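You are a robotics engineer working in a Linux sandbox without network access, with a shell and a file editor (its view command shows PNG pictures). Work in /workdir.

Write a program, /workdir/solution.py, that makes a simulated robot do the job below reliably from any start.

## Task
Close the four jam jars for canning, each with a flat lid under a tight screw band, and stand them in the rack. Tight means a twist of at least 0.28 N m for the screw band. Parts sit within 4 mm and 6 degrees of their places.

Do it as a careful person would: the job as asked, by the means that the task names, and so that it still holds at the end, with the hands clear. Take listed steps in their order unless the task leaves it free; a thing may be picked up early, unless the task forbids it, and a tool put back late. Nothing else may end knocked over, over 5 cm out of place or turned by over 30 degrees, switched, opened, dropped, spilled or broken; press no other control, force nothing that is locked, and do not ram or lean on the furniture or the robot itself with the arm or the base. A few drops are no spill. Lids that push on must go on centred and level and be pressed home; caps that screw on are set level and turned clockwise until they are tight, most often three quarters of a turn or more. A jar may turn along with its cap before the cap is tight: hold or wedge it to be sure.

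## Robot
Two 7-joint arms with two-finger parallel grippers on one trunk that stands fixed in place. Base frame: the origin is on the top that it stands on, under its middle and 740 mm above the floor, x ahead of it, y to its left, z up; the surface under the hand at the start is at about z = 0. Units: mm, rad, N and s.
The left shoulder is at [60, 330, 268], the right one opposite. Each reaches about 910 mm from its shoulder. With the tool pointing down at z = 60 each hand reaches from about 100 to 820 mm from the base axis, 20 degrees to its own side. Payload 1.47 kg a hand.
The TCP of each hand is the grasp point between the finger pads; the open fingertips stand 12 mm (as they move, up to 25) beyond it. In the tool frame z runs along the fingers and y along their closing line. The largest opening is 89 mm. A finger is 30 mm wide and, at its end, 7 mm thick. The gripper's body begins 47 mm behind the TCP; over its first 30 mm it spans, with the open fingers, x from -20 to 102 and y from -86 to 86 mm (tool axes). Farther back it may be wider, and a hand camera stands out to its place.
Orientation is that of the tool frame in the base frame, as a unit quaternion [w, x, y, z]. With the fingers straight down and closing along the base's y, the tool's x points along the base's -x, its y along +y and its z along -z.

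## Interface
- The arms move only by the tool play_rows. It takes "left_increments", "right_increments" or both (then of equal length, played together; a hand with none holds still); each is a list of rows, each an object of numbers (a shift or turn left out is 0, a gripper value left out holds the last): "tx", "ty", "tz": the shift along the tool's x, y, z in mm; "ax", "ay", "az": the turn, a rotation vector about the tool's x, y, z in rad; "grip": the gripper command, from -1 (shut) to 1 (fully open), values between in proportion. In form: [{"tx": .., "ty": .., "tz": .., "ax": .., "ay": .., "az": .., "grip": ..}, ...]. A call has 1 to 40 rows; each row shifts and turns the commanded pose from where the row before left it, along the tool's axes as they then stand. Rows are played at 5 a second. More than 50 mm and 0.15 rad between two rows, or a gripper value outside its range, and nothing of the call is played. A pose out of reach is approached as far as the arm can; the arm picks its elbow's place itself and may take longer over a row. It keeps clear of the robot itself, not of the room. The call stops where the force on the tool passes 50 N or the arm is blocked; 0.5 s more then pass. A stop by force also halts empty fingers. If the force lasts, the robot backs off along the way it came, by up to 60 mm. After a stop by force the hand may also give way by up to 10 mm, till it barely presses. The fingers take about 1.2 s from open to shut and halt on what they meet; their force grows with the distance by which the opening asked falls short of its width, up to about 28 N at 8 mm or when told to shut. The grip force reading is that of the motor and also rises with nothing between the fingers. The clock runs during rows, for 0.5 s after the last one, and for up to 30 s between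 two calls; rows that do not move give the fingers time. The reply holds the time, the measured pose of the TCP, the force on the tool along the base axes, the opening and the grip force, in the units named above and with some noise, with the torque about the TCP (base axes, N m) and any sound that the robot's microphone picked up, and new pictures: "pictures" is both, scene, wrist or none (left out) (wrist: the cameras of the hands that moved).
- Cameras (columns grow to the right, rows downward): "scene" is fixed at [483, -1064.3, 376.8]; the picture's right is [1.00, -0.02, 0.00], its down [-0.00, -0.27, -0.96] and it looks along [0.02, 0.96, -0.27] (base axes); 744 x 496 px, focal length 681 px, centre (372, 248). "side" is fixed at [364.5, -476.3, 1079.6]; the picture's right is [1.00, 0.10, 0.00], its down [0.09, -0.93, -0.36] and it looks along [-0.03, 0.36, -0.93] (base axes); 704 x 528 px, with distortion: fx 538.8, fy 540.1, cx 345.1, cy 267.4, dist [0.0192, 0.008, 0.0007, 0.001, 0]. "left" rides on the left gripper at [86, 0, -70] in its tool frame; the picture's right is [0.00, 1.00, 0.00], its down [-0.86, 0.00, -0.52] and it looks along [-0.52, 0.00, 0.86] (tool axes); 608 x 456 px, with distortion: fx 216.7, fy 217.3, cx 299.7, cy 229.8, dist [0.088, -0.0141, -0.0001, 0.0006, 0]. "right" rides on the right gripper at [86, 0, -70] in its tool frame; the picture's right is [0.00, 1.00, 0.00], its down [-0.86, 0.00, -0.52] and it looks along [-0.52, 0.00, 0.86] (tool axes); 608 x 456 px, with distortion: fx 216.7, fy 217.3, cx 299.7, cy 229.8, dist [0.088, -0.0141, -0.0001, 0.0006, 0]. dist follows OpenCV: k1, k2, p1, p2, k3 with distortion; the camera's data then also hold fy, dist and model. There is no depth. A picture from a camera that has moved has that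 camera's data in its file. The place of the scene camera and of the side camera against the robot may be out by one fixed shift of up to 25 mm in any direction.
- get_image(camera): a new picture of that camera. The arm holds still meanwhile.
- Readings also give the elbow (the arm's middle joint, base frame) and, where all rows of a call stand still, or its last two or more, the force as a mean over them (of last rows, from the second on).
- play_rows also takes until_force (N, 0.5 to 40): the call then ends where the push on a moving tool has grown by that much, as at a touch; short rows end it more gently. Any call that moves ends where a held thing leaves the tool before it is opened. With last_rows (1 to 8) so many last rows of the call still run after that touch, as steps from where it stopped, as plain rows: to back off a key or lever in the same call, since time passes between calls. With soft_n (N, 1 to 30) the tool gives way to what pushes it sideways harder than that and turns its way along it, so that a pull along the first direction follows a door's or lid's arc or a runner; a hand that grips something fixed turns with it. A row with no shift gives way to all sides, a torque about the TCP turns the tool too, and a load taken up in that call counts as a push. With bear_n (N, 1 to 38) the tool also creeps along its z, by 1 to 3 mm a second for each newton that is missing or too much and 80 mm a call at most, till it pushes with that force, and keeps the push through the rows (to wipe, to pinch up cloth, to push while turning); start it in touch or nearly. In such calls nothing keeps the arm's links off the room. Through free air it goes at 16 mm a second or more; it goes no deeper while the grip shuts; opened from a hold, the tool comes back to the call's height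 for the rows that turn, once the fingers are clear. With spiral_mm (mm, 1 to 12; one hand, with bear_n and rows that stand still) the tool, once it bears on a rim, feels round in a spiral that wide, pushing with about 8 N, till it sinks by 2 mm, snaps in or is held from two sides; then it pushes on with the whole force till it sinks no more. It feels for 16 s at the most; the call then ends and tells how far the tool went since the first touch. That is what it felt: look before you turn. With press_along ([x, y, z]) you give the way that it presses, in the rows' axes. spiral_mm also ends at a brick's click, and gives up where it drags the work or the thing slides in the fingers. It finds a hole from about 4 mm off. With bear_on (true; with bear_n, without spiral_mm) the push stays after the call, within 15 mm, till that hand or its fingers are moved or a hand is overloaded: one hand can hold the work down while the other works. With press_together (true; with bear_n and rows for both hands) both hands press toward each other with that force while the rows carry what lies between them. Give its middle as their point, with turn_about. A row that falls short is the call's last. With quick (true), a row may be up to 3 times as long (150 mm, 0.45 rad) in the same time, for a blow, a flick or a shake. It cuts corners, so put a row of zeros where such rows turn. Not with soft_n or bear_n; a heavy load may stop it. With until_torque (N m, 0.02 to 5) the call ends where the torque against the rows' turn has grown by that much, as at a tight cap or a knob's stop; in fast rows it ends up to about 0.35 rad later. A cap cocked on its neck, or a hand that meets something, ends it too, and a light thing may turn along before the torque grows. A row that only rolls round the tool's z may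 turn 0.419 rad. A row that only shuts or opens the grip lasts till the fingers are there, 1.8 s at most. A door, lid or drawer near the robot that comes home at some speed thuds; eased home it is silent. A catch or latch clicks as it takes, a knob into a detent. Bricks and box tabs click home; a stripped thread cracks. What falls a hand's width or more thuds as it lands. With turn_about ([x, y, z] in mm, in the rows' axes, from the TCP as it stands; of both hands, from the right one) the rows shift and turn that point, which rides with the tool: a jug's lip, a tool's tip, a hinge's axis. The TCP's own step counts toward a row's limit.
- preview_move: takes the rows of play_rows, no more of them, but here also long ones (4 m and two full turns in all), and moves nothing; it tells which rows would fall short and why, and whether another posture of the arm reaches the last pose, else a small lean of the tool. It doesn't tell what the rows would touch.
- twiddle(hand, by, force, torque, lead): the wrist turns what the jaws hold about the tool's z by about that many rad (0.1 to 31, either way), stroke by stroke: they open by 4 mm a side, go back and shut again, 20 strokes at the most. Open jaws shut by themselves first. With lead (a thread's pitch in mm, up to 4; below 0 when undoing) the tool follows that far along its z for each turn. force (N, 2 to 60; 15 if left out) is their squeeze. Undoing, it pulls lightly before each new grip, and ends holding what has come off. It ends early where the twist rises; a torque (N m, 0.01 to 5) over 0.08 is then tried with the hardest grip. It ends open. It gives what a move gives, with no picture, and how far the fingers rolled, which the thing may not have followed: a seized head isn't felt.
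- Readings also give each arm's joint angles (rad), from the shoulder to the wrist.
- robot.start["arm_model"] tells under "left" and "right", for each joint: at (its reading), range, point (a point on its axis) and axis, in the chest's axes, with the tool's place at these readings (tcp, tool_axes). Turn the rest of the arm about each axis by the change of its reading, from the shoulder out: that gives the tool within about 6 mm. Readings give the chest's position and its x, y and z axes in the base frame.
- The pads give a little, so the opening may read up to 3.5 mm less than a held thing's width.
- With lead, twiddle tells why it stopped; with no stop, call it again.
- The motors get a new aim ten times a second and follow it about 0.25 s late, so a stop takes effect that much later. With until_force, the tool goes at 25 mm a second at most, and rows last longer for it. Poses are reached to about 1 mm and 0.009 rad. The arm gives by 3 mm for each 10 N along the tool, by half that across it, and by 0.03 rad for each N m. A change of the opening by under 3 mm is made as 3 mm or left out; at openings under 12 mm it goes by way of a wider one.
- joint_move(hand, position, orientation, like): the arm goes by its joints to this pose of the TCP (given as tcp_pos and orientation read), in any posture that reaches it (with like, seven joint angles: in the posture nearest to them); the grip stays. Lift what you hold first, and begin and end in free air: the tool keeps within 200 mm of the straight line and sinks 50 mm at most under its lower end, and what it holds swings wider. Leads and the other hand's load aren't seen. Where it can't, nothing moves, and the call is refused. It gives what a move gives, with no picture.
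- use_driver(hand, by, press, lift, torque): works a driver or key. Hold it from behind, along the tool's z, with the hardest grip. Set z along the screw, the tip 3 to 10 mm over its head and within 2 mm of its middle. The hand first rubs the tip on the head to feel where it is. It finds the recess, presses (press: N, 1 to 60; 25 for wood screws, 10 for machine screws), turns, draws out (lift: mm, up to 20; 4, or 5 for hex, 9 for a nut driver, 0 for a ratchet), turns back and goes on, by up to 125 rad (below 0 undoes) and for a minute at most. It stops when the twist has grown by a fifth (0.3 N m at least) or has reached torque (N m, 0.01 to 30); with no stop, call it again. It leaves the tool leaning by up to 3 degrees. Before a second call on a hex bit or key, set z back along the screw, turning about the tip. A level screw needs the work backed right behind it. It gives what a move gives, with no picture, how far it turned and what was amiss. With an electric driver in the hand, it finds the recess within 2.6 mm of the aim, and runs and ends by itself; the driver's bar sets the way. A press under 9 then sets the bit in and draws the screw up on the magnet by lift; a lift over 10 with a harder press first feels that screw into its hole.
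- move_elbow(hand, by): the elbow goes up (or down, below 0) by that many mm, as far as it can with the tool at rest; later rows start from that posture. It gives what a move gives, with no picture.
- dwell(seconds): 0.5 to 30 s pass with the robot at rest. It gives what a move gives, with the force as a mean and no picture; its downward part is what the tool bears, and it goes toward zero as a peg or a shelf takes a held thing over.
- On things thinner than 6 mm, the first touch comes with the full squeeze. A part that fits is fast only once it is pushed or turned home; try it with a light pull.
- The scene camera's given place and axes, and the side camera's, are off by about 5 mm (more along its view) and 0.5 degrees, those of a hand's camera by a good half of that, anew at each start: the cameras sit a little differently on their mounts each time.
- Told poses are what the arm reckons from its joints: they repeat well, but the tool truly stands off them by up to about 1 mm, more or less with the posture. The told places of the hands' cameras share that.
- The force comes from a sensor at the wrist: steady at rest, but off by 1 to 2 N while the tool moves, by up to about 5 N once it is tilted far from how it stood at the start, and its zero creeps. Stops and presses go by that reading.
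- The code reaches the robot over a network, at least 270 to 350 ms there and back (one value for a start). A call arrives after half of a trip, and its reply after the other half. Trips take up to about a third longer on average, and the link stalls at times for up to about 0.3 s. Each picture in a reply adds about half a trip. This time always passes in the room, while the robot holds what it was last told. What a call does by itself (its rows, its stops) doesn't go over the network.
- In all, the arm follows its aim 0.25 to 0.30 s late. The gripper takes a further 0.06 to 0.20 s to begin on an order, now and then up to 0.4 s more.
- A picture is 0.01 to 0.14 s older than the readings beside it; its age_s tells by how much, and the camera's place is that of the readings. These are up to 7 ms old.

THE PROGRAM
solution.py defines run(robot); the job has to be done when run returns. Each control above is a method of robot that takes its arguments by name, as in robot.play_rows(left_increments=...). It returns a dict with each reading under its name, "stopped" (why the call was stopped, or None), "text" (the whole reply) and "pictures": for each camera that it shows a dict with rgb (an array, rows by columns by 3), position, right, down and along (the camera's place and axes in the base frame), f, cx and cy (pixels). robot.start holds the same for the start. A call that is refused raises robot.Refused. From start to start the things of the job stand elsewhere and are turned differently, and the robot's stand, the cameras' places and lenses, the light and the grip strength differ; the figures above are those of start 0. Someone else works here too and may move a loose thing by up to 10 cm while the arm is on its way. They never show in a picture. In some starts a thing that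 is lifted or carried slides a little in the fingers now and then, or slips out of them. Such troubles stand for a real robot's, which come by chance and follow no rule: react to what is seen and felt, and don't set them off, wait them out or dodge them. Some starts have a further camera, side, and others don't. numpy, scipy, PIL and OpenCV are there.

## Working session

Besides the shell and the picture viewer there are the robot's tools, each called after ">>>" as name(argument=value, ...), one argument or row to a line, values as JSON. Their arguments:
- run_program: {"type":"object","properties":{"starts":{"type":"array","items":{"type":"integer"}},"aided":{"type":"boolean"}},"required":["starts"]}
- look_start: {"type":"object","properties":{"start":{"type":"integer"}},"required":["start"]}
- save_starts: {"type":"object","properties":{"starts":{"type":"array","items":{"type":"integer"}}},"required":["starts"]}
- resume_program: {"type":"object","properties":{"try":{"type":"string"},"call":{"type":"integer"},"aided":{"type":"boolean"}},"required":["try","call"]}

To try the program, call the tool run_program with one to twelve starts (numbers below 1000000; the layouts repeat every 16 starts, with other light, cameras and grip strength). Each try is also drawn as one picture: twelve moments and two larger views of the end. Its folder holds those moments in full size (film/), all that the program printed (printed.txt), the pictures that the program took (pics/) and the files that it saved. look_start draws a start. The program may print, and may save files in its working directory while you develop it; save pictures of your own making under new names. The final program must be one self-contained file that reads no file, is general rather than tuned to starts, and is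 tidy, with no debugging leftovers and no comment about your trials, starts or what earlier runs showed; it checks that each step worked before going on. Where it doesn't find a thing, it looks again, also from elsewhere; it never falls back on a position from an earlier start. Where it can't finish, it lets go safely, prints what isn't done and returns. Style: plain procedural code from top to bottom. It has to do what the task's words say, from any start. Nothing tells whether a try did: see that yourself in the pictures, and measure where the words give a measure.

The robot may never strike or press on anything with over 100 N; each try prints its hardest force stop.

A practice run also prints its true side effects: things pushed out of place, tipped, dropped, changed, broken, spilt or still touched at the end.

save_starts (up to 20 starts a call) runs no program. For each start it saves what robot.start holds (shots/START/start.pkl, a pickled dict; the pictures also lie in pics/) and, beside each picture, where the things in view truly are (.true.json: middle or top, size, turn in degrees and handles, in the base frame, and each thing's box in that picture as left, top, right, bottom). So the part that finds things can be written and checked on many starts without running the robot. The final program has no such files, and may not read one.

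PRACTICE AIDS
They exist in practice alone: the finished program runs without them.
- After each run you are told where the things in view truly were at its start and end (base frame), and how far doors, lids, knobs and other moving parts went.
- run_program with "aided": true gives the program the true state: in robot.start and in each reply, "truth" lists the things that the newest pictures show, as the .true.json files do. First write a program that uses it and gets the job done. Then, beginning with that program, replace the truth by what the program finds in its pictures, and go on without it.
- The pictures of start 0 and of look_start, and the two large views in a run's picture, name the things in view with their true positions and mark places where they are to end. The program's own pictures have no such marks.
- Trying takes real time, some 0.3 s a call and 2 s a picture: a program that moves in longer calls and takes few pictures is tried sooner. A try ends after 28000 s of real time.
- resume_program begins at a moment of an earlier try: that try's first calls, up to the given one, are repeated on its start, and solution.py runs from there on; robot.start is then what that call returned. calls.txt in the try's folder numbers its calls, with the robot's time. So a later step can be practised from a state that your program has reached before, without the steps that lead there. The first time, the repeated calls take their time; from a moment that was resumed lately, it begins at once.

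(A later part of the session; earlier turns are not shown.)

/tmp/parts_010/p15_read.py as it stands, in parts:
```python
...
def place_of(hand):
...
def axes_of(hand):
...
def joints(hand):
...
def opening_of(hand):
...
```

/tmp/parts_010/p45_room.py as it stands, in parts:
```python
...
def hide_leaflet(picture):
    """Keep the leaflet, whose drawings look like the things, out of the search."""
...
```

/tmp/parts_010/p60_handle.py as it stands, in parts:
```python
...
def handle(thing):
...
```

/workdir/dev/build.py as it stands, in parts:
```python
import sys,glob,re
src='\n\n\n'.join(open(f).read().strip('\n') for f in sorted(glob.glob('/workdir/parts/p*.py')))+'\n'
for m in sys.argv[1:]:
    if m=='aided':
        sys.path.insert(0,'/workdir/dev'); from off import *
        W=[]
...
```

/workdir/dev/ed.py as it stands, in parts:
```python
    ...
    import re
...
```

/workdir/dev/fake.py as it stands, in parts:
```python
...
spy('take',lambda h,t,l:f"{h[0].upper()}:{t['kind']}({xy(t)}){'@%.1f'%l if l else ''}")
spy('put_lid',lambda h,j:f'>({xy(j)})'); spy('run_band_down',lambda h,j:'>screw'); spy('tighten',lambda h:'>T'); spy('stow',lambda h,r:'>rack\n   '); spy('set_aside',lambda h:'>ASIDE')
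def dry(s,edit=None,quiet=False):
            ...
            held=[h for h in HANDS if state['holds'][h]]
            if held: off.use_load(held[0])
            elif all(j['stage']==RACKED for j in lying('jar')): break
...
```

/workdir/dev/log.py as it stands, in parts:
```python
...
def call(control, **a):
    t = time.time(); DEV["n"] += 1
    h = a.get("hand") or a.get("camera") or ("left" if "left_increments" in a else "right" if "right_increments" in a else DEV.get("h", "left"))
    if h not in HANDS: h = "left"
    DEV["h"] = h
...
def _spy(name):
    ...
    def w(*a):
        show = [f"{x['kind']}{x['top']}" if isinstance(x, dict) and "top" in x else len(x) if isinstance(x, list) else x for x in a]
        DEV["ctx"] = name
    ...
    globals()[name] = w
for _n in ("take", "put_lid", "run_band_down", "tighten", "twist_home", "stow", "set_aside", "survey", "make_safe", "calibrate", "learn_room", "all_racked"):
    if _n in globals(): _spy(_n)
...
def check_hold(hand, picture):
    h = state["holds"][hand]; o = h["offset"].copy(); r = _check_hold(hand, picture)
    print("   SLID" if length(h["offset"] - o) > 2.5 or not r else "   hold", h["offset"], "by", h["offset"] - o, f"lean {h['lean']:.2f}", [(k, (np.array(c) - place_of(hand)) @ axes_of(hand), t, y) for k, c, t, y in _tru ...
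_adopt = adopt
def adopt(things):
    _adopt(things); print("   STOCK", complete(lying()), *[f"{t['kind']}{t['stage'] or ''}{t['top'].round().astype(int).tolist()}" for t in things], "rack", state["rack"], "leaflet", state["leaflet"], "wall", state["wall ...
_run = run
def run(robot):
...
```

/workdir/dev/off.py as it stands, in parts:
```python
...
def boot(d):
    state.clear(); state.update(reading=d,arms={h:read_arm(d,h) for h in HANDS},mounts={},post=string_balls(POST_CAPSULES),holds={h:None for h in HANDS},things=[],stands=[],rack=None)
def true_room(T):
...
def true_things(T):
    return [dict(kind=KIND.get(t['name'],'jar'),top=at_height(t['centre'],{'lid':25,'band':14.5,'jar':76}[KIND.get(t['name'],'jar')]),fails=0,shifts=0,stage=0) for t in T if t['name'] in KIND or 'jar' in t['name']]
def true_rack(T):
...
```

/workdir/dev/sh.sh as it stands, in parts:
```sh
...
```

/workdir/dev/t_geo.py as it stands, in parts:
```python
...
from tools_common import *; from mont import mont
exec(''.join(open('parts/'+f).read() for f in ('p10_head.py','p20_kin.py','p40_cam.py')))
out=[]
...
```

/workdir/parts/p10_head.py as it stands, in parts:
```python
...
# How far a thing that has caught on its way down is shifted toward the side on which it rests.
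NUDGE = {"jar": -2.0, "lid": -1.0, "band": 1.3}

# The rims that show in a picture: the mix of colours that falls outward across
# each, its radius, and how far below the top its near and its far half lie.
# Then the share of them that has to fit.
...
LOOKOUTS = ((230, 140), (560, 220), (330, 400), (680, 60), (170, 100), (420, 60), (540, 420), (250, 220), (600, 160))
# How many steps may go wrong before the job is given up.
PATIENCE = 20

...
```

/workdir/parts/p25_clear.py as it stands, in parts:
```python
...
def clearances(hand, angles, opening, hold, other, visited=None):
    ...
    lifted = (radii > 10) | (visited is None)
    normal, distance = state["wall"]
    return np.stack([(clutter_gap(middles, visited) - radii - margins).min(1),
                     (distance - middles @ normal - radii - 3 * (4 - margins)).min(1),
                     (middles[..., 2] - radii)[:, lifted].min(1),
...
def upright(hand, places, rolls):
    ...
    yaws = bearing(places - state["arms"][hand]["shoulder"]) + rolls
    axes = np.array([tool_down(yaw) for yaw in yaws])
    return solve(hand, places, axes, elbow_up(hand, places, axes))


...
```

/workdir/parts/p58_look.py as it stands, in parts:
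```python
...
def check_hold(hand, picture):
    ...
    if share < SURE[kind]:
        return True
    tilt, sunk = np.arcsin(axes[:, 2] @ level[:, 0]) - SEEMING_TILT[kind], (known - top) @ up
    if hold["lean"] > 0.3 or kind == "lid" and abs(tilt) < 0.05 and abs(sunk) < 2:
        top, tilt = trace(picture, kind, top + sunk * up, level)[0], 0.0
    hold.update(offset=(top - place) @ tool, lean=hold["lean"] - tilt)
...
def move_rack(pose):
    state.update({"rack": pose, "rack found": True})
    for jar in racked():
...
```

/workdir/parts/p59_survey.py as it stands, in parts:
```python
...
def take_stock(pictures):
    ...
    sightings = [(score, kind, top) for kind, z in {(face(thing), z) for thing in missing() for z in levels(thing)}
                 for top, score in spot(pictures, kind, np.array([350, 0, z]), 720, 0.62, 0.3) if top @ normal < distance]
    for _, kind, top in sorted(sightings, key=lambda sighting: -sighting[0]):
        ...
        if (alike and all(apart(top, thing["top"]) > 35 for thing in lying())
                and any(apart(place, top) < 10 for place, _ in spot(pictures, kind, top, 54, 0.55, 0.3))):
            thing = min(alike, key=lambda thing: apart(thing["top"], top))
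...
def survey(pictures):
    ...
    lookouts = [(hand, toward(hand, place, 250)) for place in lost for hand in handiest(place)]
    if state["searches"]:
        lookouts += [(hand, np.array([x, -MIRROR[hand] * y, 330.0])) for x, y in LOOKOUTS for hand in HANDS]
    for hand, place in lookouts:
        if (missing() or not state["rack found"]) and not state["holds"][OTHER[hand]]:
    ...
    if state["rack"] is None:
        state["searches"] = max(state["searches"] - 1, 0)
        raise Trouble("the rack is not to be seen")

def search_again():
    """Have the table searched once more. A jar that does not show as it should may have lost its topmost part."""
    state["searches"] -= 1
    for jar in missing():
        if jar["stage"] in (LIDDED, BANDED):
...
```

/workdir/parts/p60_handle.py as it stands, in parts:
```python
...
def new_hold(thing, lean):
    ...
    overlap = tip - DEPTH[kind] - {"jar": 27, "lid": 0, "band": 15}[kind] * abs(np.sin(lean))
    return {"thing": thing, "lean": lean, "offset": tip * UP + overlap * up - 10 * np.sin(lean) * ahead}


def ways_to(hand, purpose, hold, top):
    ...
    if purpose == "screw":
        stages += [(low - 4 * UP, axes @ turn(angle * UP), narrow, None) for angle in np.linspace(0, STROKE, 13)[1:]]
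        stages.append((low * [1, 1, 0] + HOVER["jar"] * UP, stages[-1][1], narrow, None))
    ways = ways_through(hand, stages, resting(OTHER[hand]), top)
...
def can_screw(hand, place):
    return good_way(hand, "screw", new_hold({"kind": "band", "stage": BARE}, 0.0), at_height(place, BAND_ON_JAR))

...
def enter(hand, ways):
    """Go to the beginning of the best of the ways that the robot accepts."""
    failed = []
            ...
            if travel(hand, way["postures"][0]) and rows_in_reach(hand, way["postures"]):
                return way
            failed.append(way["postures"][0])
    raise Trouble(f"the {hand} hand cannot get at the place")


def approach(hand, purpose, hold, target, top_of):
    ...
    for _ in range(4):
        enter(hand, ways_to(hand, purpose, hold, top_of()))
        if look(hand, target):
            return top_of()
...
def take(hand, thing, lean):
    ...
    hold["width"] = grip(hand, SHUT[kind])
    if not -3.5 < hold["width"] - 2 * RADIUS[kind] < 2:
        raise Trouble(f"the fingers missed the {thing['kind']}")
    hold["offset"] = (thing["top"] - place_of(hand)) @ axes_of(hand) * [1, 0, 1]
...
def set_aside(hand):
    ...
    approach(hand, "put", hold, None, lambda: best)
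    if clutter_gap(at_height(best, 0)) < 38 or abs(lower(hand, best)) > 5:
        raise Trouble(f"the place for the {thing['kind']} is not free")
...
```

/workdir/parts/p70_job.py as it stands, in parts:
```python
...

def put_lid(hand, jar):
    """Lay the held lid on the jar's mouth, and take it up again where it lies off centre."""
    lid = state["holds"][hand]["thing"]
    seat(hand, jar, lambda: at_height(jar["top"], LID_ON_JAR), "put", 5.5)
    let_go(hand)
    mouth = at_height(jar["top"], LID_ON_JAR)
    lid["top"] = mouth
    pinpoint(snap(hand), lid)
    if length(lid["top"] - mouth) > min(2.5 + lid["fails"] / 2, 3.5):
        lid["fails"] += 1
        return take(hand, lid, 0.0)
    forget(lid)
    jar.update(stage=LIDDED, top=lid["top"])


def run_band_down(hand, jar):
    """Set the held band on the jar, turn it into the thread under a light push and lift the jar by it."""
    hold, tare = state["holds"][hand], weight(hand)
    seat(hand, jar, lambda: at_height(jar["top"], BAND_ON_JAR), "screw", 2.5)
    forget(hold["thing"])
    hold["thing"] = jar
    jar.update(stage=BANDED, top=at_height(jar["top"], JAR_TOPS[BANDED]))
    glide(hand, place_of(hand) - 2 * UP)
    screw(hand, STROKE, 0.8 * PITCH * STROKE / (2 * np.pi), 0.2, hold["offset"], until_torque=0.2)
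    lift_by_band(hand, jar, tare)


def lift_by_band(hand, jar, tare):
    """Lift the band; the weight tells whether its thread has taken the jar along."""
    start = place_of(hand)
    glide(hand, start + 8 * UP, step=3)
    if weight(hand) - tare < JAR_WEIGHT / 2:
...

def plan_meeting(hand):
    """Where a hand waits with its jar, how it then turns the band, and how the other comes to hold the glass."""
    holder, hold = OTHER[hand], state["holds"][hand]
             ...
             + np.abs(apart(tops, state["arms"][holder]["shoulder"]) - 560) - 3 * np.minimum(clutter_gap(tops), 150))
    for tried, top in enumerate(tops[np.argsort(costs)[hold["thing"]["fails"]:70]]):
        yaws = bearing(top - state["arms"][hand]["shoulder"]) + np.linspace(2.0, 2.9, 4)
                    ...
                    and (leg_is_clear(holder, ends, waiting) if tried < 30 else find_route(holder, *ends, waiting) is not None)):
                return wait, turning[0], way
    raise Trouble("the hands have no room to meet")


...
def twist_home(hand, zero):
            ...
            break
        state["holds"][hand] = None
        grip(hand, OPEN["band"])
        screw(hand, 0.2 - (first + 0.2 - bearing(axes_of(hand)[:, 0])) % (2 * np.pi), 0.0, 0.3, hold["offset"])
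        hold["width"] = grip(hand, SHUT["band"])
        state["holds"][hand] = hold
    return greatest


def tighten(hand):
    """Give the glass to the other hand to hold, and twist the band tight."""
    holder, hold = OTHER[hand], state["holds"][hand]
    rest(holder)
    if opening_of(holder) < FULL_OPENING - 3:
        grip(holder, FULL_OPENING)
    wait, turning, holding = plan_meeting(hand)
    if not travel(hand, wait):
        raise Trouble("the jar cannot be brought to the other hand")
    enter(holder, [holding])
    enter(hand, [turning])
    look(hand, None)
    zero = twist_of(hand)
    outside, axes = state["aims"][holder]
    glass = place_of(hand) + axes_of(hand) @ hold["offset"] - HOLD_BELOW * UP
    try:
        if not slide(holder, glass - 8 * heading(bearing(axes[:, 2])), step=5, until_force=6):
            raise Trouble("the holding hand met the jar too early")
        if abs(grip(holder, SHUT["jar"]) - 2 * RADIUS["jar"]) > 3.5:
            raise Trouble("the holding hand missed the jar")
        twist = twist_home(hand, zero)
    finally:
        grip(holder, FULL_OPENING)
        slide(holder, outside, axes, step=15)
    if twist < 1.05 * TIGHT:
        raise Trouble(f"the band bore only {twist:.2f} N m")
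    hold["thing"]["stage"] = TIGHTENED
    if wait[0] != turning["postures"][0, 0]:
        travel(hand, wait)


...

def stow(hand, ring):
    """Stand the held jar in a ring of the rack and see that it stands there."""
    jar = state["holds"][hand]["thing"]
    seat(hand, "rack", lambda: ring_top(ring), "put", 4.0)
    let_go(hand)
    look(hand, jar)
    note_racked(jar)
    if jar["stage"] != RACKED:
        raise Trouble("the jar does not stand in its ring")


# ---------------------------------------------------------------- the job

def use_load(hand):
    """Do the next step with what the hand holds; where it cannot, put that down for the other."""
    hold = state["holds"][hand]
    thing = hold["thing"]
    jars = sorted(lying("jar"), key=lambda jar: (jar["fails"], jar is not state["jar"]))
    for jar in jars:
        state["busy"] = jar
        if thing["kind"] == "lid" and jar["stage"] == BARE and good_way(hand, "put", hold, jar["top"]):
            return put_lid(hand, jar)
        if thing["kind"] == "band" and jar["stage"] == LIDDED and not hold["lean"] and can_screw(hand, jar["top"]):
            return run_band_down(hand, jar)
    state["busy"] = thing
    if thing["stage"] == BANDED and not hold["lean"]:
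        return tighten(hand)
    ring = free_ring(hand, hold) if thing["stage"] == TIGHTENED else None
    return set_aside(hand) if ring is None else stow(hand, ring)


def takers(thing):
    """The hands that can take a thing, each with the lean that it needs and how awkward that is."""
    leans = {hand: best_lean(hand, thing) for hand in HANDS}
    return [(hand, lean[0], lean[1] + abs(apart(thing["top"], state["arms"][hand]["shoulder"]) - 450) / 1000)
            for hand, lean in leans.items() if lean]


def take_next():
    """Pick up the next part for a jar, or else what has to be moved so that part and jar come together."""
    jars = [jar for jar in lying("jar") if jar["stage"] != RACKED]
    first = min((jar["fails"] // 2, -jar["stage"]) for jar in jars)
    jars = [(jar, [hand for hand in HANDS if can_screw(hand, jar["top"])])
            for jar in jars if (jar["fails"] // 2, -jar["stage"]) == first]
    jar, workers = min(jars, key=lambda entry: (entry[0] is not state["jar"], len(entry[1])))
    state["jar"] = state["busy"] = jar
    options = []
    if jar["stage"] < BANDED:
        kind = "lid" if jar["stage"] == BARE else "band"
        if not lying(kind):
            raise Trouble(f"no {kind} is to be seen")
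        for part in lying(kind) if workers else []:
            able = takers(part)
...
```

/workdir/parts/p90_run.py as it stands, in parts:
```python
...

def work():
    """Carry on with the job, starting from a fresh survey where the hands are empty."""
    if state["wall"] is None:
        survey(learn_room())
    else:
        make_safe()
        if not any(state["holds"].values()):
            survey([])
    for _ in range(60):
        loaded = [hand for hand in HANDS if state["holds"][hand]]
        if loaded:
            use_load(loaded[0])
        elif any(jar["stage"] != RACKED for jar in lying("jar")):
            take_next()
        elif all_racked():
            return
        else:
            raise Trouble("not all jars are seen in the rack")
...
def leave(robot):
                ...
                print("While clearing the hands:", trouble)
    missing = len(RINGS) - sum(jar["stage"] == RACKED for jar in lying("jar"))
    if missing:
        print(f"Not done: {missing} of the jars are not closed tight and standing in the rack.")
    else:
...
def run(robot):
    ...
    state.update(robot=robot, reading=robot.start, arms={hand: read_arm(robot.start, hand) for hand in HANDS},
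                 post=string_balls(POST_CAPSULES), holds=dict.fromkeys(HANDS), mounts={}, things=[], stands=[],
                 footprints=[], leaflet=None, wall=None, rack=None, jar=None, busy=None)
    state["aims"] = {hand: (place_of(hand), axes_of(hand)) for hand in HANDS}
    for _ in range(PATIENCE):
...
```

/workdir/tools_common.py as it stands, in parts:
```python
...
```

```bash
cd /workdir && source dev/sh.sh && cat > /tmp/e3.py <<'E'
import sys; sys.path.insert(0,'/workdir/dev')
from ed import *
sub('p59_survey','''    if state["searches"]:
        lookouts += [(hand, np.array([x, -MIRROR[hand] * y, 330.0])) for x, y in LOOKOUTS for hand in HANDS]
''','''    if state["searches"] < SEARCHES:
        lookouts += [(hand, np.array([x, -MIRROR[hand] * y, 330.0 - 40 * state["searches"]]))
                     for x, y in LOOKOUTS for hand in HANDS]
''','''        state["searches"] = max(state["searches"] - 1, 0)
''','''        state["searches"] += 1
''','''    state["searches"] -= 1
''','''    state["searches"] += 1
''','''    normal, distance = state["wall"]
    for picture in pictures:
        remount''','''    (normal, distance), least = state["wall"], 0.62 - 0.05 * state["searches"]
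    for picture in pictures:
        remount''','720, 0.62, 0.3)','720, least, 0.3)','54, 0.55, 0.3)','54, least - 0.07, 0.3)')
sub('p10_head','''# How many steps may go wrong before the job is given up.
PATIENCE = 20''','''# How many steps may go wrong, and how often the whole table is searched in vain, before the job is given up.
PATIENCE, SEARCHES = 24, 3''')

sub('p60_handle','''    return {"thing": thing, "lean": lean, "offset": tip * UP + overlap * up - 10 * np.sin(lean) * ahead}
''','''    return {"thing": thing, "lean": lean, "offset": tip * UP + overlap * up - 10 * np.sin(lean) * ahead, "fails": 0}


def gripping(hand, kind):
    """Whether the fingers stand as wide as such a thing."""
    return max(2 * RADIUS[kind] - 3.5, SHUT[kind] + 1) < opening_of(hand) < 2 * RADIUS[kind] + 2
''','''        stages += [(low - 4 * UP, axes @ turn(angle * UP), narrow, None) for angle in np.linspace(0, STROKE, 13)[1:]]
''','''        axes = np.array([tool_down(yaw) for yaw in yaws])
        stages += [(low - 4 * UP, axes @ turn(angle * UP), narrow, None) for angle in np.linspace(0, STROKE, 13)[1:]]
''','''    """Go to the beginning of the best of the ways that the robot accepts."""''','''    """Go to the beginning of the best of the ways that the robot accepts. False where there is none."""''',
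'''                return way
            failed.append(way["postures"][0])
    raise Trouble(f"the {hand} hand cannot get at the place")
''','''                return True
            failed.append(way["postures"][0])
    return False
''','''        enter(hand, ways_to(hand, purpose, hold, top_of()))
''','''        if not enter(hand, ways_to(hand, purpose, hold, top_of())):
            raise Trouble(f"the {hand} hand cannot get at the place")
''','''    if not -3.5 < hold["width"] - 2 * RADIUS[kind] < 2:
''','''    if not gripping(hand, kind):
''','new_hold({"kind": "band", "stage": BARE}, 0.0)','new_hold(new_thing("band", place), 0.0)',
'abs(lower(hand, best)) > 5:','not -5 < lower(hand, best) < 10:')
redef('p60_handle','lower','''
def level_load(hand, top):
    """Bring the held thing level above a place. Gives the tool's place with the thing's top right there."""
    hold, yaw = state["holds"][hand], bearing(state["aims"][hand][1][:, 0])
    axes = tool_down(yaw, hold["lean"], yaw)
    low = top - axes @ hold["offset"]
    glide(hand, at_height(low, place_of(hand)[2]), axes, step=15)
    return low


def lower(hand, top):
    """Let the held thing down at its place till it touches. Gives how much too high it then stands."""
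    hold, low = state["holds"][hand], level_load(hand, top)
    axes = state["aims"][hand][1]
    foot = hold["offset"] - HEIGHT[hold["thing"]["kind"]] * axes[2]
    if slide(hand, low + 9 * UP, step=5, until_force=4):
        drift = (place_of(hand) - low + (axes_of(hand) - axes) @ foot) * [1, 1, 0]
        slide(hand, low - drift - 6 * UP, step=1.5, until_force=3.5)
    return place_of(hand)[2] - low[2]


def resting_side(hand, unloaded):
    """The side on which the held thing rests on something, from the torque under a light push."""
    glide(hand, place_of(hand) - 0.8 * UP)
    side = np.cross(UP, np.subtract(state["reading"][hand + "_torque"], unloaded))
    return side / max(length(side), 0.04)
''')
redef('p60_handle','seat','''
def grip_anew(hand, hold, back=0.0):
    """Let go of a band that is borne from below, roll back, and take it again squarely."""
    place, axes = state["aims"][hand]
    top = place + axes @ (hold["offset"] * [1, 0, 1])
    state["holds"][hand] = None
    grip(hand, OPEN["band"])
    glide(hand, top + DEPTH["band"] * UP, tool_down(bearing(axes[:, 0])))
    if back:
        screw(hand, -back, 0.0, 0.3, np.zeros(3))
    hold.update(lean=0.0, offset=DEPTH["band"] * UP, width=grip(hand, SHUT["band"]))
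    state["holds"][hand] = hold
    if not gripping(hand, "band"):
        raise Trouble("the fingers missed the band")


def square_up(hand):
    """Take a band that is borne from below anew if it has shifted in the fingers."""
    hold = state["holds"][hand]
    if abs(hold["lean"]) > 0.025 or length((hold["offset"] - DEPTH["band"] * UP)[::2]) > 2.5:
        grip_anew(hand, hold)


def seat(hand, target, top_of, purpose, leeway):
    """Lower the held thing into its place, looking and aiming anew where it catches. False where it stays out."""
    hold, shift = state["holds"][hand], np.zeros(3)
    for _ in range(4):
        top = approach(hand, purpose, hold, target, top_of)
        unloaded = state["reading"][hand + "_torque"]
        if abs(lower(hand, top + shift)) < leeway:
            return True
        shift = 0.7 * shift + NUDGE[hold["thing"]["kind"]] * resting_side(hand, unloaded)
        rise(hand, HOVER[hold["thing"]["kind"]])
    return False
''')

redef('p70_job','put_lid','''
def put_lid(hand, jar):
    """Lay the held lid on the jar's mouth and see that it lies in the middle."""
    if not seat(hand, jar, lambda: at_height(jar["top"], LID_ON_JAR), "put", 5.5):
        raise Trouble("the lid does not go down onto its jar")
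    mouth = at_height(jar["top"], LID_ON_JAR)
    forget(state["holds"][hand]["thing"])
    jar.update(stage=LIDDED, top=mouth)
    let_go(hand)
    pinpoint(snap(hand), jar)
    jar["skew"] = jar["top"] - mouth
    jar["askew"] = length(jar["skew"]) > min(2.5 + jar["fails"] / 2, 3.5)
    if jar["askew"]:
        raise Trouble("the lid lies off centre")


def lift_lid(hand, jar, lean):
    """Take a lid that does not sit well off its jar again."""
    lid, jar["askew"] = new_thing("lid", jar["top"]), False
    take(hand, lid, lean)
    state["things"].append(lid)
    jar.update(stage=BARE, top=at_height(jar["top"] - jar["skew"], JAR_TOPS[BARE]), skew=np.zeros(3))
''')
redef('p70_job','run_band_down','''
def run_band_down(hand, jar):
    """Set the held band on the jar, turn it into the thread under a light push and lift the jar by it."""
    hold, tare = state["holds"][hand], weight(hand)
    if not seat(hand, jar, lambda: at_height(jar["top"] - 0.6 * jar["skew"].clip(-2, 2), BAND_ON_JAR), "screw", 2.5):
        jar["askew"] = True
        raise Trouble("the band does not go down over the lid")
    forget(hold["thing"])
    hold.update(thing=jar, fails=0)
    jar.update(stage=BANDED, top=at_height(jar["top"], JAR_TOPS[BANDED]), skew=np.zeros(3))
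    square_up(hand)
    glide(hand, place_of(hand) - 2 * UP, tool_down(bearing(axes_of(hand)[:, 0])))
    screw(hand, STROKE, 0.8 * PITCH * STROKE / (2 * np.pi), 0.2, hold["offset"], until_torque=0.2)
    hold["lean"] = 0.0
    lift_by_band(hand, jar, tare)
''')
sub('p70_job','''def plan_meeting(hand):
    """Where a hand waits with its jar, how it then turns the band, and how the other comes to hold the glass."""''',
'''def meetings(hand):
    """Plans for where a hand waits with its jar, how it turns the band, and how the other comes to hold the glass."""''',
'''    for tried, top in enumerate(tops[np.argsort(costs)[hold["thing"]["fails"]:70]]):''',
'''    costs += 120 * min(hold["thing"]["fails"], 3) * chance.random(len(tops))
    for tried, top in enumerate(tops[np.argsort(costs)[:70]]):''',
'''                return wait, turning[0], way
    raise Trouble("the hands have no room to meet")
''','''                yield wait, turning[0], way
                break


def meet(hand):
    """Bring the held jar in front of the other hand's open fingers. Gives the posture from which it came there."""
    holder = OTHER[hand]
    rest(holder)
    if opening_of(holder) < FULL_OPENING - 3:
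        grip(holder, FULL_OPENING)
    for wait, turning, holding in itertools.islice(meetings(hand), 5):
        if travel(hand, wait) and enter(holder, [holding]) and enter(hand, [turning]):
            return wait
        rest(holder)
    raise Trouble("the hands cannot meet")
''','''        state["holds"][hand] = None
        grip(hand, OPEN["band"])
        screw(hand, 0.2 - (first + 0.2 - bearing(axes_of(hand)[:, 0])) % (2 * np.pi), 0.0, 0.3, hold["offset"])
        hold["width"] = grip(hand, SHUT["band"])
        state["holds"][hand] = hold
''','''        grip_anew(hand, hold, (first + 0.2 - bearing(axes_of(hand)[:, 0])) % (2 * np.pi) - 0.2)
''')
redef('p70_job','tighten','''
def tighten(hand):
    """Give the glass to the other hand to hold, and twist the band tight."""
    holder, hold, wait = OTHER[hand], state["holds"][hand], meet(hand)
    top = place_of(hand) + axes_of(hand) @ hold["offset"]
    look(hand, None)
    if abs(hold["lean"]) > SLIGHT:
        raise Trouble("the jar has tilted in the fingers")
    level_load(hand, top)
    zero, (outside, axes) = twist_of(hand), state["aims"][holder]
    glass = place_of(hand) + axes_of(hand) @ (hold["offset"] * [1, 0, 1]) - HOLD_BELOW * UP
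    try:
        if not slide(holder, glass - 8 * heading(bearing(axes[:, 2])), step=5, until_force=6):
            raise Trouble("the holding hand met the jar too early")
        grip(holder, SHUT["jar"])
        if not gripping(holder, "jar"):
            raise Trouble("the holding hand missed the jar")
        square_up(hand)
        twist = twist_home(hand, zero)
    finally:
        if gripping(holder, "jar") and not gripping(hand, "band"):
            grip_anew(hand, hold)
        grip(holder, FULL_OPENING)
        slide(holder, outside, axes, step=15)
    if twist < 1.05 * TIGHT:
        raise Trouble(f"the band bore only {twist:.2f} N m")
    hold["thing"]["stage"], hold["fails"] = TIGHTENED, 0
    if abs(wait[0] - joints(hand)[0]) > 0.4:
        travel(hand, wait)
''')
redef('p70_job','stow','''
def stow(hand, ring):
    """Stand the held jar in a ring of the rack and see that it stands there."""
    jar = state["holds"][hand]["thing"]
    if not seat(hand, "rack", lambda: ring_top(ring), "put", 5.0):
        raise Trouble("the jar does not go down into its ring")
    let_go(hand)
    look(hand, jar)
    if length(jar["top"] - ring_top(ring)) > 8:
        raise Trouble("the jar does not stand in its ring")
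    jar.update(stage=RACKED, ring=ring, top=ring_top(ring))
''')
redef('p70_job','use_load','''
def use_load(hand):
    """Do the next step with what the hand holds; where it cannot, put that down to be taken anew."""
    hold = state["holds"][hand]
    thing, straight = hold["thing"], abs(hold["lean"]) < SLIGHT
    state["busy"] = thing
    if hold["fails"] % 3 == 2 and thing["kind"] != "lid":
        return set_aside(hand)
    for jar in sorted(lying("jar"), key=lambda jar: (jar["fails"], jar is not state["jar"])):
        if NEXT_PART.get(jar["stage"]) == thing["kind"] and not jar["askew"] and can_add(hand, hold, jar):
            state["busy"] = jar
            return put_lid(hand, jar) if thing["kind"] == "lid" else run_band_down(hand, jar)
    if thing["stage"] == BANDED and straight:
        return tighten(hand)
    ring = free_ring(hand, hold) if thing["stage"] == TIGHTENED else None
    return set_aside(hand) if ring is None else stow(hand, ring)
''')
sub('p70_job','''def use_load(hand):''','''def can_add(hand, hold, jar):
    """Whether a hand that holds a lid or a band in this way can put it on the jar."""
    if hold["thing"]["kind"] == "lid":
        return good_way(hand, "put", hold, jar["top"])
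    return abs(hold["lean"]) < SLIGHT and can_screw(hand, jar["top"])


def use_load(hand):''','''    thing, straight = hold["thing"], abs(hold["lean"]) < SLIGHT
    state["busy"] = thing
''','''    thing = state["busy"] = hold["thing"]
''','BANDED and straight:','BANDED and abs(hold["lean"]) < SLIGHT:')
sub('p10_head','''NUDGE = {"jar": -2.0, "lid": -1.0, "band": 1.3}
''','''NUDGE = {"jar": -2.0, "lid": -1.0, "band": 1.3}
# The greatest tilt of a band in the fingers that can be put right on the way.
SLIGHT = 0.15
''')
redef('p70_job','takers','''
def takers(thing):
    """The hands that can take a thing, each with the lean that it needs and how awkward that is."""
    leans = {hand: best_lean(hand, thing) for hand in HANDS}
    return [(hand, lean[0], lean[1] + abs(apart(thing["top"], state["arms"][hand]["shoulder"]) - 450) / 1000
             + thing["fails"] // 2 * chance.random()) for hand, lean in leans.items() if lean]


def open_jars():
    """The jars on which there is something to do, and for which the next part is at hand."""
    return [jar for jar in lying("jar") if jar["stage"] != RACKED and lying(NEXT_PART.get(jar["stage"]))]
''')
sub('p70_job','''    jars = [jar for jar in lying("jar") if jar["stage"] != RACKED]
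    first = min((jar["fails"] // 2, -jar["stage"]) for jar in jars)
    jars = [(jar, [hand for hand in HANDS if can_screw(hand, jar["top"])])
            for jar in jars if''','''    first = min((jar["fails"] // 2, -jar["stage"]) for jar in open_jars())
    jars = [(jar, [hand for hand in HANDS if can_screw(hand, jar["top"])])
            for jar in open_jars() if''','''    options = []
    if jar["stage"] < BANDED:
        kind = "lid" if jar["stage"] == BARE else "band"
        if not lying(kind):
            raise Trouble(f"no {kind} is to be seen")
''','''    options = takers(new_thing("lid", jar["top"])) if jar["askew"] and jar["stage"] == LIDDED else []
    jar["askew"] = False
    if options:
        hand, lean, _ = min(options, key=lambda option: option[2])
        return lift_lid(hand, jar, lean)
    if jar["stage"] < BANDED:
        kind = NEXT_PART[jar["stage"]]
''','''    lid, jar["askew"] = new_thing("lid", jar["top"]), False
''','''    lid = new_thing("lid", jar["top"])
''','''    state["busy"] = thing
    take(hand, thing, lean)''','''    state["busy"] = thing
    return take(hand, thing, lean)''')

redef('p90_run','make_safe','''
def note_dropped(hand):
    """Note where a thing that has left the fingers is to be looked for; a part may have landed on its jar."""
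    thing, state["holds"][hand] = state["holds"][hand]["thing"], None
    thing.update(top=at_height(place_of(hand), levels(thing)[-1]), found=False)
    for jar in lying("jar"):
        if NEXT_PART.get(jar["stage"]) == thing["kind"] and apart(jar["top"], thing["top"]) < 15:
            forget(thing)
            jar.update(stage=jar["stage"] + 1, found=False, askew=thing["kind"] == "lid")


def make_safe():
    """See what the hands still hold, and lift them clear."""
    for hand in sorted(HANDS, key=lambda hand: bool(state["holds"][hand])):
        hold = state["holds"][hand]
        state["aims"][hand] = (place_of(hand), axes_of(hand))
        if hold:
            hold["width"] = grip(hand, SHUT[handle(hold["thing"])])
            hold["fails"] += 1
            if not gripping(hand, handle(hold["thing"])):
                note_dropped(hand)
        if not state["holds"][hand] and opening_of(hand) < OPEN["lid"] - 3:
            grip(hand, OPEN["band"])
        rise(hand, HOVER["jar"], 10)
''')
redef('p90_run','all_racked','')
redef('p90_run','work','''
def work():
    """Carry on with the job from where it stands till nothing more can be done."""
    make_safe()
    survey([] if state["rests"] else learn_room())
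    for _ in range(60):
        loaded = [hand for hand in HANDS if state["holds"][hand]]
        if loaded:
            use_load(loaded[0])
        elif missing() and state["searches"] < SEARCHES:
            search_again()
        elif open_jars():
            take_next()
        else:
            return check_rack()
    raise Trouble("the job makes no headway")
''')
sub('p90_run','''    missing = len(RINGS) - sum(jar["stage"] == RACKED for jar in lying("jar"))
    if missing:
        print(f"Not done: {missing} of the jars''','''    if len(racked()) < len(RINGS):
        print(f"Not done: {len(RINGS) - len(racked())} of the jars''','''mounts={}, things=[], stands=[],
                 footprints=[], leaflet=None, wall=None, rack=None, jar=None, busy=None)
''','''mounts={}, rests={}, stands=[],
                 things=[new_thing(kind, np.zeros(3), False) for kind in RADIUS for _ in RINGS], footprints=[],
                 leaflet=None, wall=None, rack=None, rack_found=False, searches=0, jar=None, busy=None)
''')
import glob
for f in glob.glob('/workdir/parts/p*.py'):
    s=open(f).read().replace('state.update({"rack": pose, "rack found": True})','state.update(rack=pose, rack_found=True)').replace('"rack found"','"rack_found"'); open(f,'w').write(s)
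E
python /tmp/e3.py; python dev/build.py
```

```text
1733 lines
```

```bash
cd /workdir && source dev/sh.sh && cat > /tmp/e4.py <<'E'
import sys; sys.path.insert(0,'/workdir/dev')
from ed import *
s=open('/workdir/dev/log.py').read()
a=s.index('_adopt = adopt'); b=s.index('_run = run')
s=s[:a]+'''_take_stock = take_stock
def take_stock(pictures):
    m = missing(); _take_stock(pictures); print("   STOCK missing", len(missing()), *[f"{t['kind']}{t['stage'] or ''}{t['top'].round().astype(int).tolist()}" for t in m if t["found"]], "rack", state["rack"])
_resting_side = resting_side
def resting_side(hand, unloaded):
    r = _resting_side(hand, unloaded); print("   SIDE", np.round(r[:2], 2).tolist(), "torque", np.subtract(state["reading"][hand + "_torque"], unloaded).round(2).tolist(), state["reading"][hand + "_force"]); return r
'''+s[b:]
s=s.replace('"all_racked")','"check_rack", "search_again", "grip_anew", "lift_lid", "note_dropped")').replace('''    t = time.time(); DEV["n"] += 1
''','''    t = time.time(); DEV["n"] += 1
    if state["reading"]["time"] > 2400: raise RuntimeError("time cap")
''').replace('len(x) if isinstance(x, list) else x','len(x) if isinstance(x, (list, dict)) else x')
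s=s.replace('''length(h["offset"] - o) > 2.5 or not r else''','''length(h["offset"] - o) > 2.8 or abs(h["lean"] - l) > 0.03 else''').replace('o = h["offset"].copy(); r = _check','o = h["offset"].copy(); l = h["lean"]; r = _check').replace("lean {h['lean']:.2f}","lean {h['lean']:.3f}")
open('/workdir/dev/log.py','w').write(s)
sub('/workdir/dev/off.py',"[dict(kind=KIND.get(t['name'],'jar'),top=at_height(t['centre'],{'lid':25,'band':14.5,'jar':76}[KIND.get(t['name'],'jar')]),fails=0,shifts=0,stage=0) for","[new_thing(KIND.get(t['name'],'jar'),at_height(t['centre'],{'lid':25,'band':14.5,'jar':76}[KIND.get(t['name'],'jar')])) for","stands=[],rack=None)","stands=[],footprints=[],searches=0,rack=None,rack_found=False)")
E
python /tmp/e4.py; cat > dev/t_stock.py <<'E'
import sys; sys.path.insert(0,'/workdir/dev')
import off; from off import *
for run in sys.argv[1:]:
    L=[(D,P) for D,P in itertools.takewhile(lambda e:e[0]['ctx'] in('learn_room','survey','calibrate'),runlog(run))]
    T={(k,tuple(t)) for D,P in L for k,t,_ in truths(D)}
    Ps=[P for D,P in L]
    for P in Ps: hide_leaflet(P)
    state.update(things=[new_thing(k,np.zeros(3),False) for k in RADIUS for _ in RINGS],stands=[],holds=dict.fromkeys(HANDS))
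    for n in (6,len(Ps)):
        t=time.time(); take_stock(Ps[:n])
        print(run,n,'missing',[m['kind'] for m in missing()],' '.join(f"{t['kind'][0]}{min(length(np.array(p)-t['top']) for k,p in T if k==t['kind']):.0f}" for t in lying()),'%.1fs'%(time.time()-t))
E
python dev/t_stock.py 010_start3{2,3,4,5} > /tmp/a.txt 2>&1 & python dev/t_stock.py 010_start3{6,7,8,9}; wait; cat /tmp/a.txt
```

```text
010_start36 6 missing [] j3 j2 j2 j5 l0 l3 l3 l0 b2 b2 b2 b0 2.3s
010_start36 14 missing [] j3 j2 j2 j5 l0 l3 l3 l0 b2 b2 b2 b0 0.0s
010_start37 6 missing ['jar', 'band'] j2 j1 j4 l1 l1 l4 l1 b3 b2 b3 2.1s
010_start37 14 missing ['jar', 'band'] j2 j1 j4 l1 l1 l4 l1 b3 b2 b3 2.4s
010_start38 6 missing ['jar'] j4 j4 j8 l2 l1 l1 l3 b0 b2 b2 b2 2.2s
010_start38 14 missing ['jar'] j4 j4 j8 l2 l1 l1 l3 b0 b2 b2 b2 1.4s
010_start39 6 missing ['band'] j7 j4 j1 j5 l4 l3 l1 l1 b2 b1 b2 2.1s
010_start39 14 missing ['band'] j7 j4 j1 j5 l4 l3 l1 l1 b2 b1 b2 1.0s
010_start32 6 missing [] j1 j2 j3 j4 l1 l1 l2 l1 b2 b4 b2 b2 2.3s
010_start32 14 missing [] j1 j2 j3 j4 l1 l1 l2 l1 b2 b4 b2 b2 0.0s
010_start33 6 missing [] j1 j5 j6 j0 l0 l1 l0 l1 b1 b3 b2 b3 2.2s
010_start33 14 missing [] j1 j5 j6 j0 l0 l1 l0 l1 b1 b3 b2 b3 0.0s
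010_start34 6 missing ['band'] j4 j1 j3 j7 l1 l4 l3 l1 b1 b3 b3 2.2s
010_start34 14 missing ['band'] j4 j1 j3 j7 l1 l4 l3 l1 b1 b3 b3 1.1s
010_start35 6 missing ['jar', 'band'] j3 j2 j6 l1 l4 l3 l4 b2 b2 b3 2.2s
010_start35 14 missing ['jar', 'band'] j3 j2 j6 l1 l4 l3 l4 b2 b2 b3 2.5s
```

```bash
cd /workdir && source dev/sh.sh; (python dev/fake.py 0 2 4 6 8 10 12 14 > /tmp/a.txt 2>&1 &) ; python dev/fake.py 1 3 5 7 9 11 13 15 > /tmp/b.txt 2>&1; sleep 20; grep -hE "^[0-9]|Error|line" /tmp/a.txt /tmp/b.txt; python dev/build.py log
```

```text
0  36s moves 61
2  39s moves 61
4  25s moves 55
6  61s moves 99
8  27s moves 62
10  13s moves 48
12  29s moves 53
1  24s moves 62
3  18s moves 49
5  44s moves 68
7  18s moves 51
9  38s moves 59
11  40s moves 79
13  35s moves 63
15  15s moves 53
1811 lines
```

```bash
cd /workdir; grep -hE "^14|Error|line" /tmp/a.txt; tail -3 solution.py
```

```text
14  41s moves 70
    except Exception: print("CRASH", traceback.format_exc())
    print(f"END real {time.time() - DEV['t0']:.0f}")
    print(" " * 2500)
```

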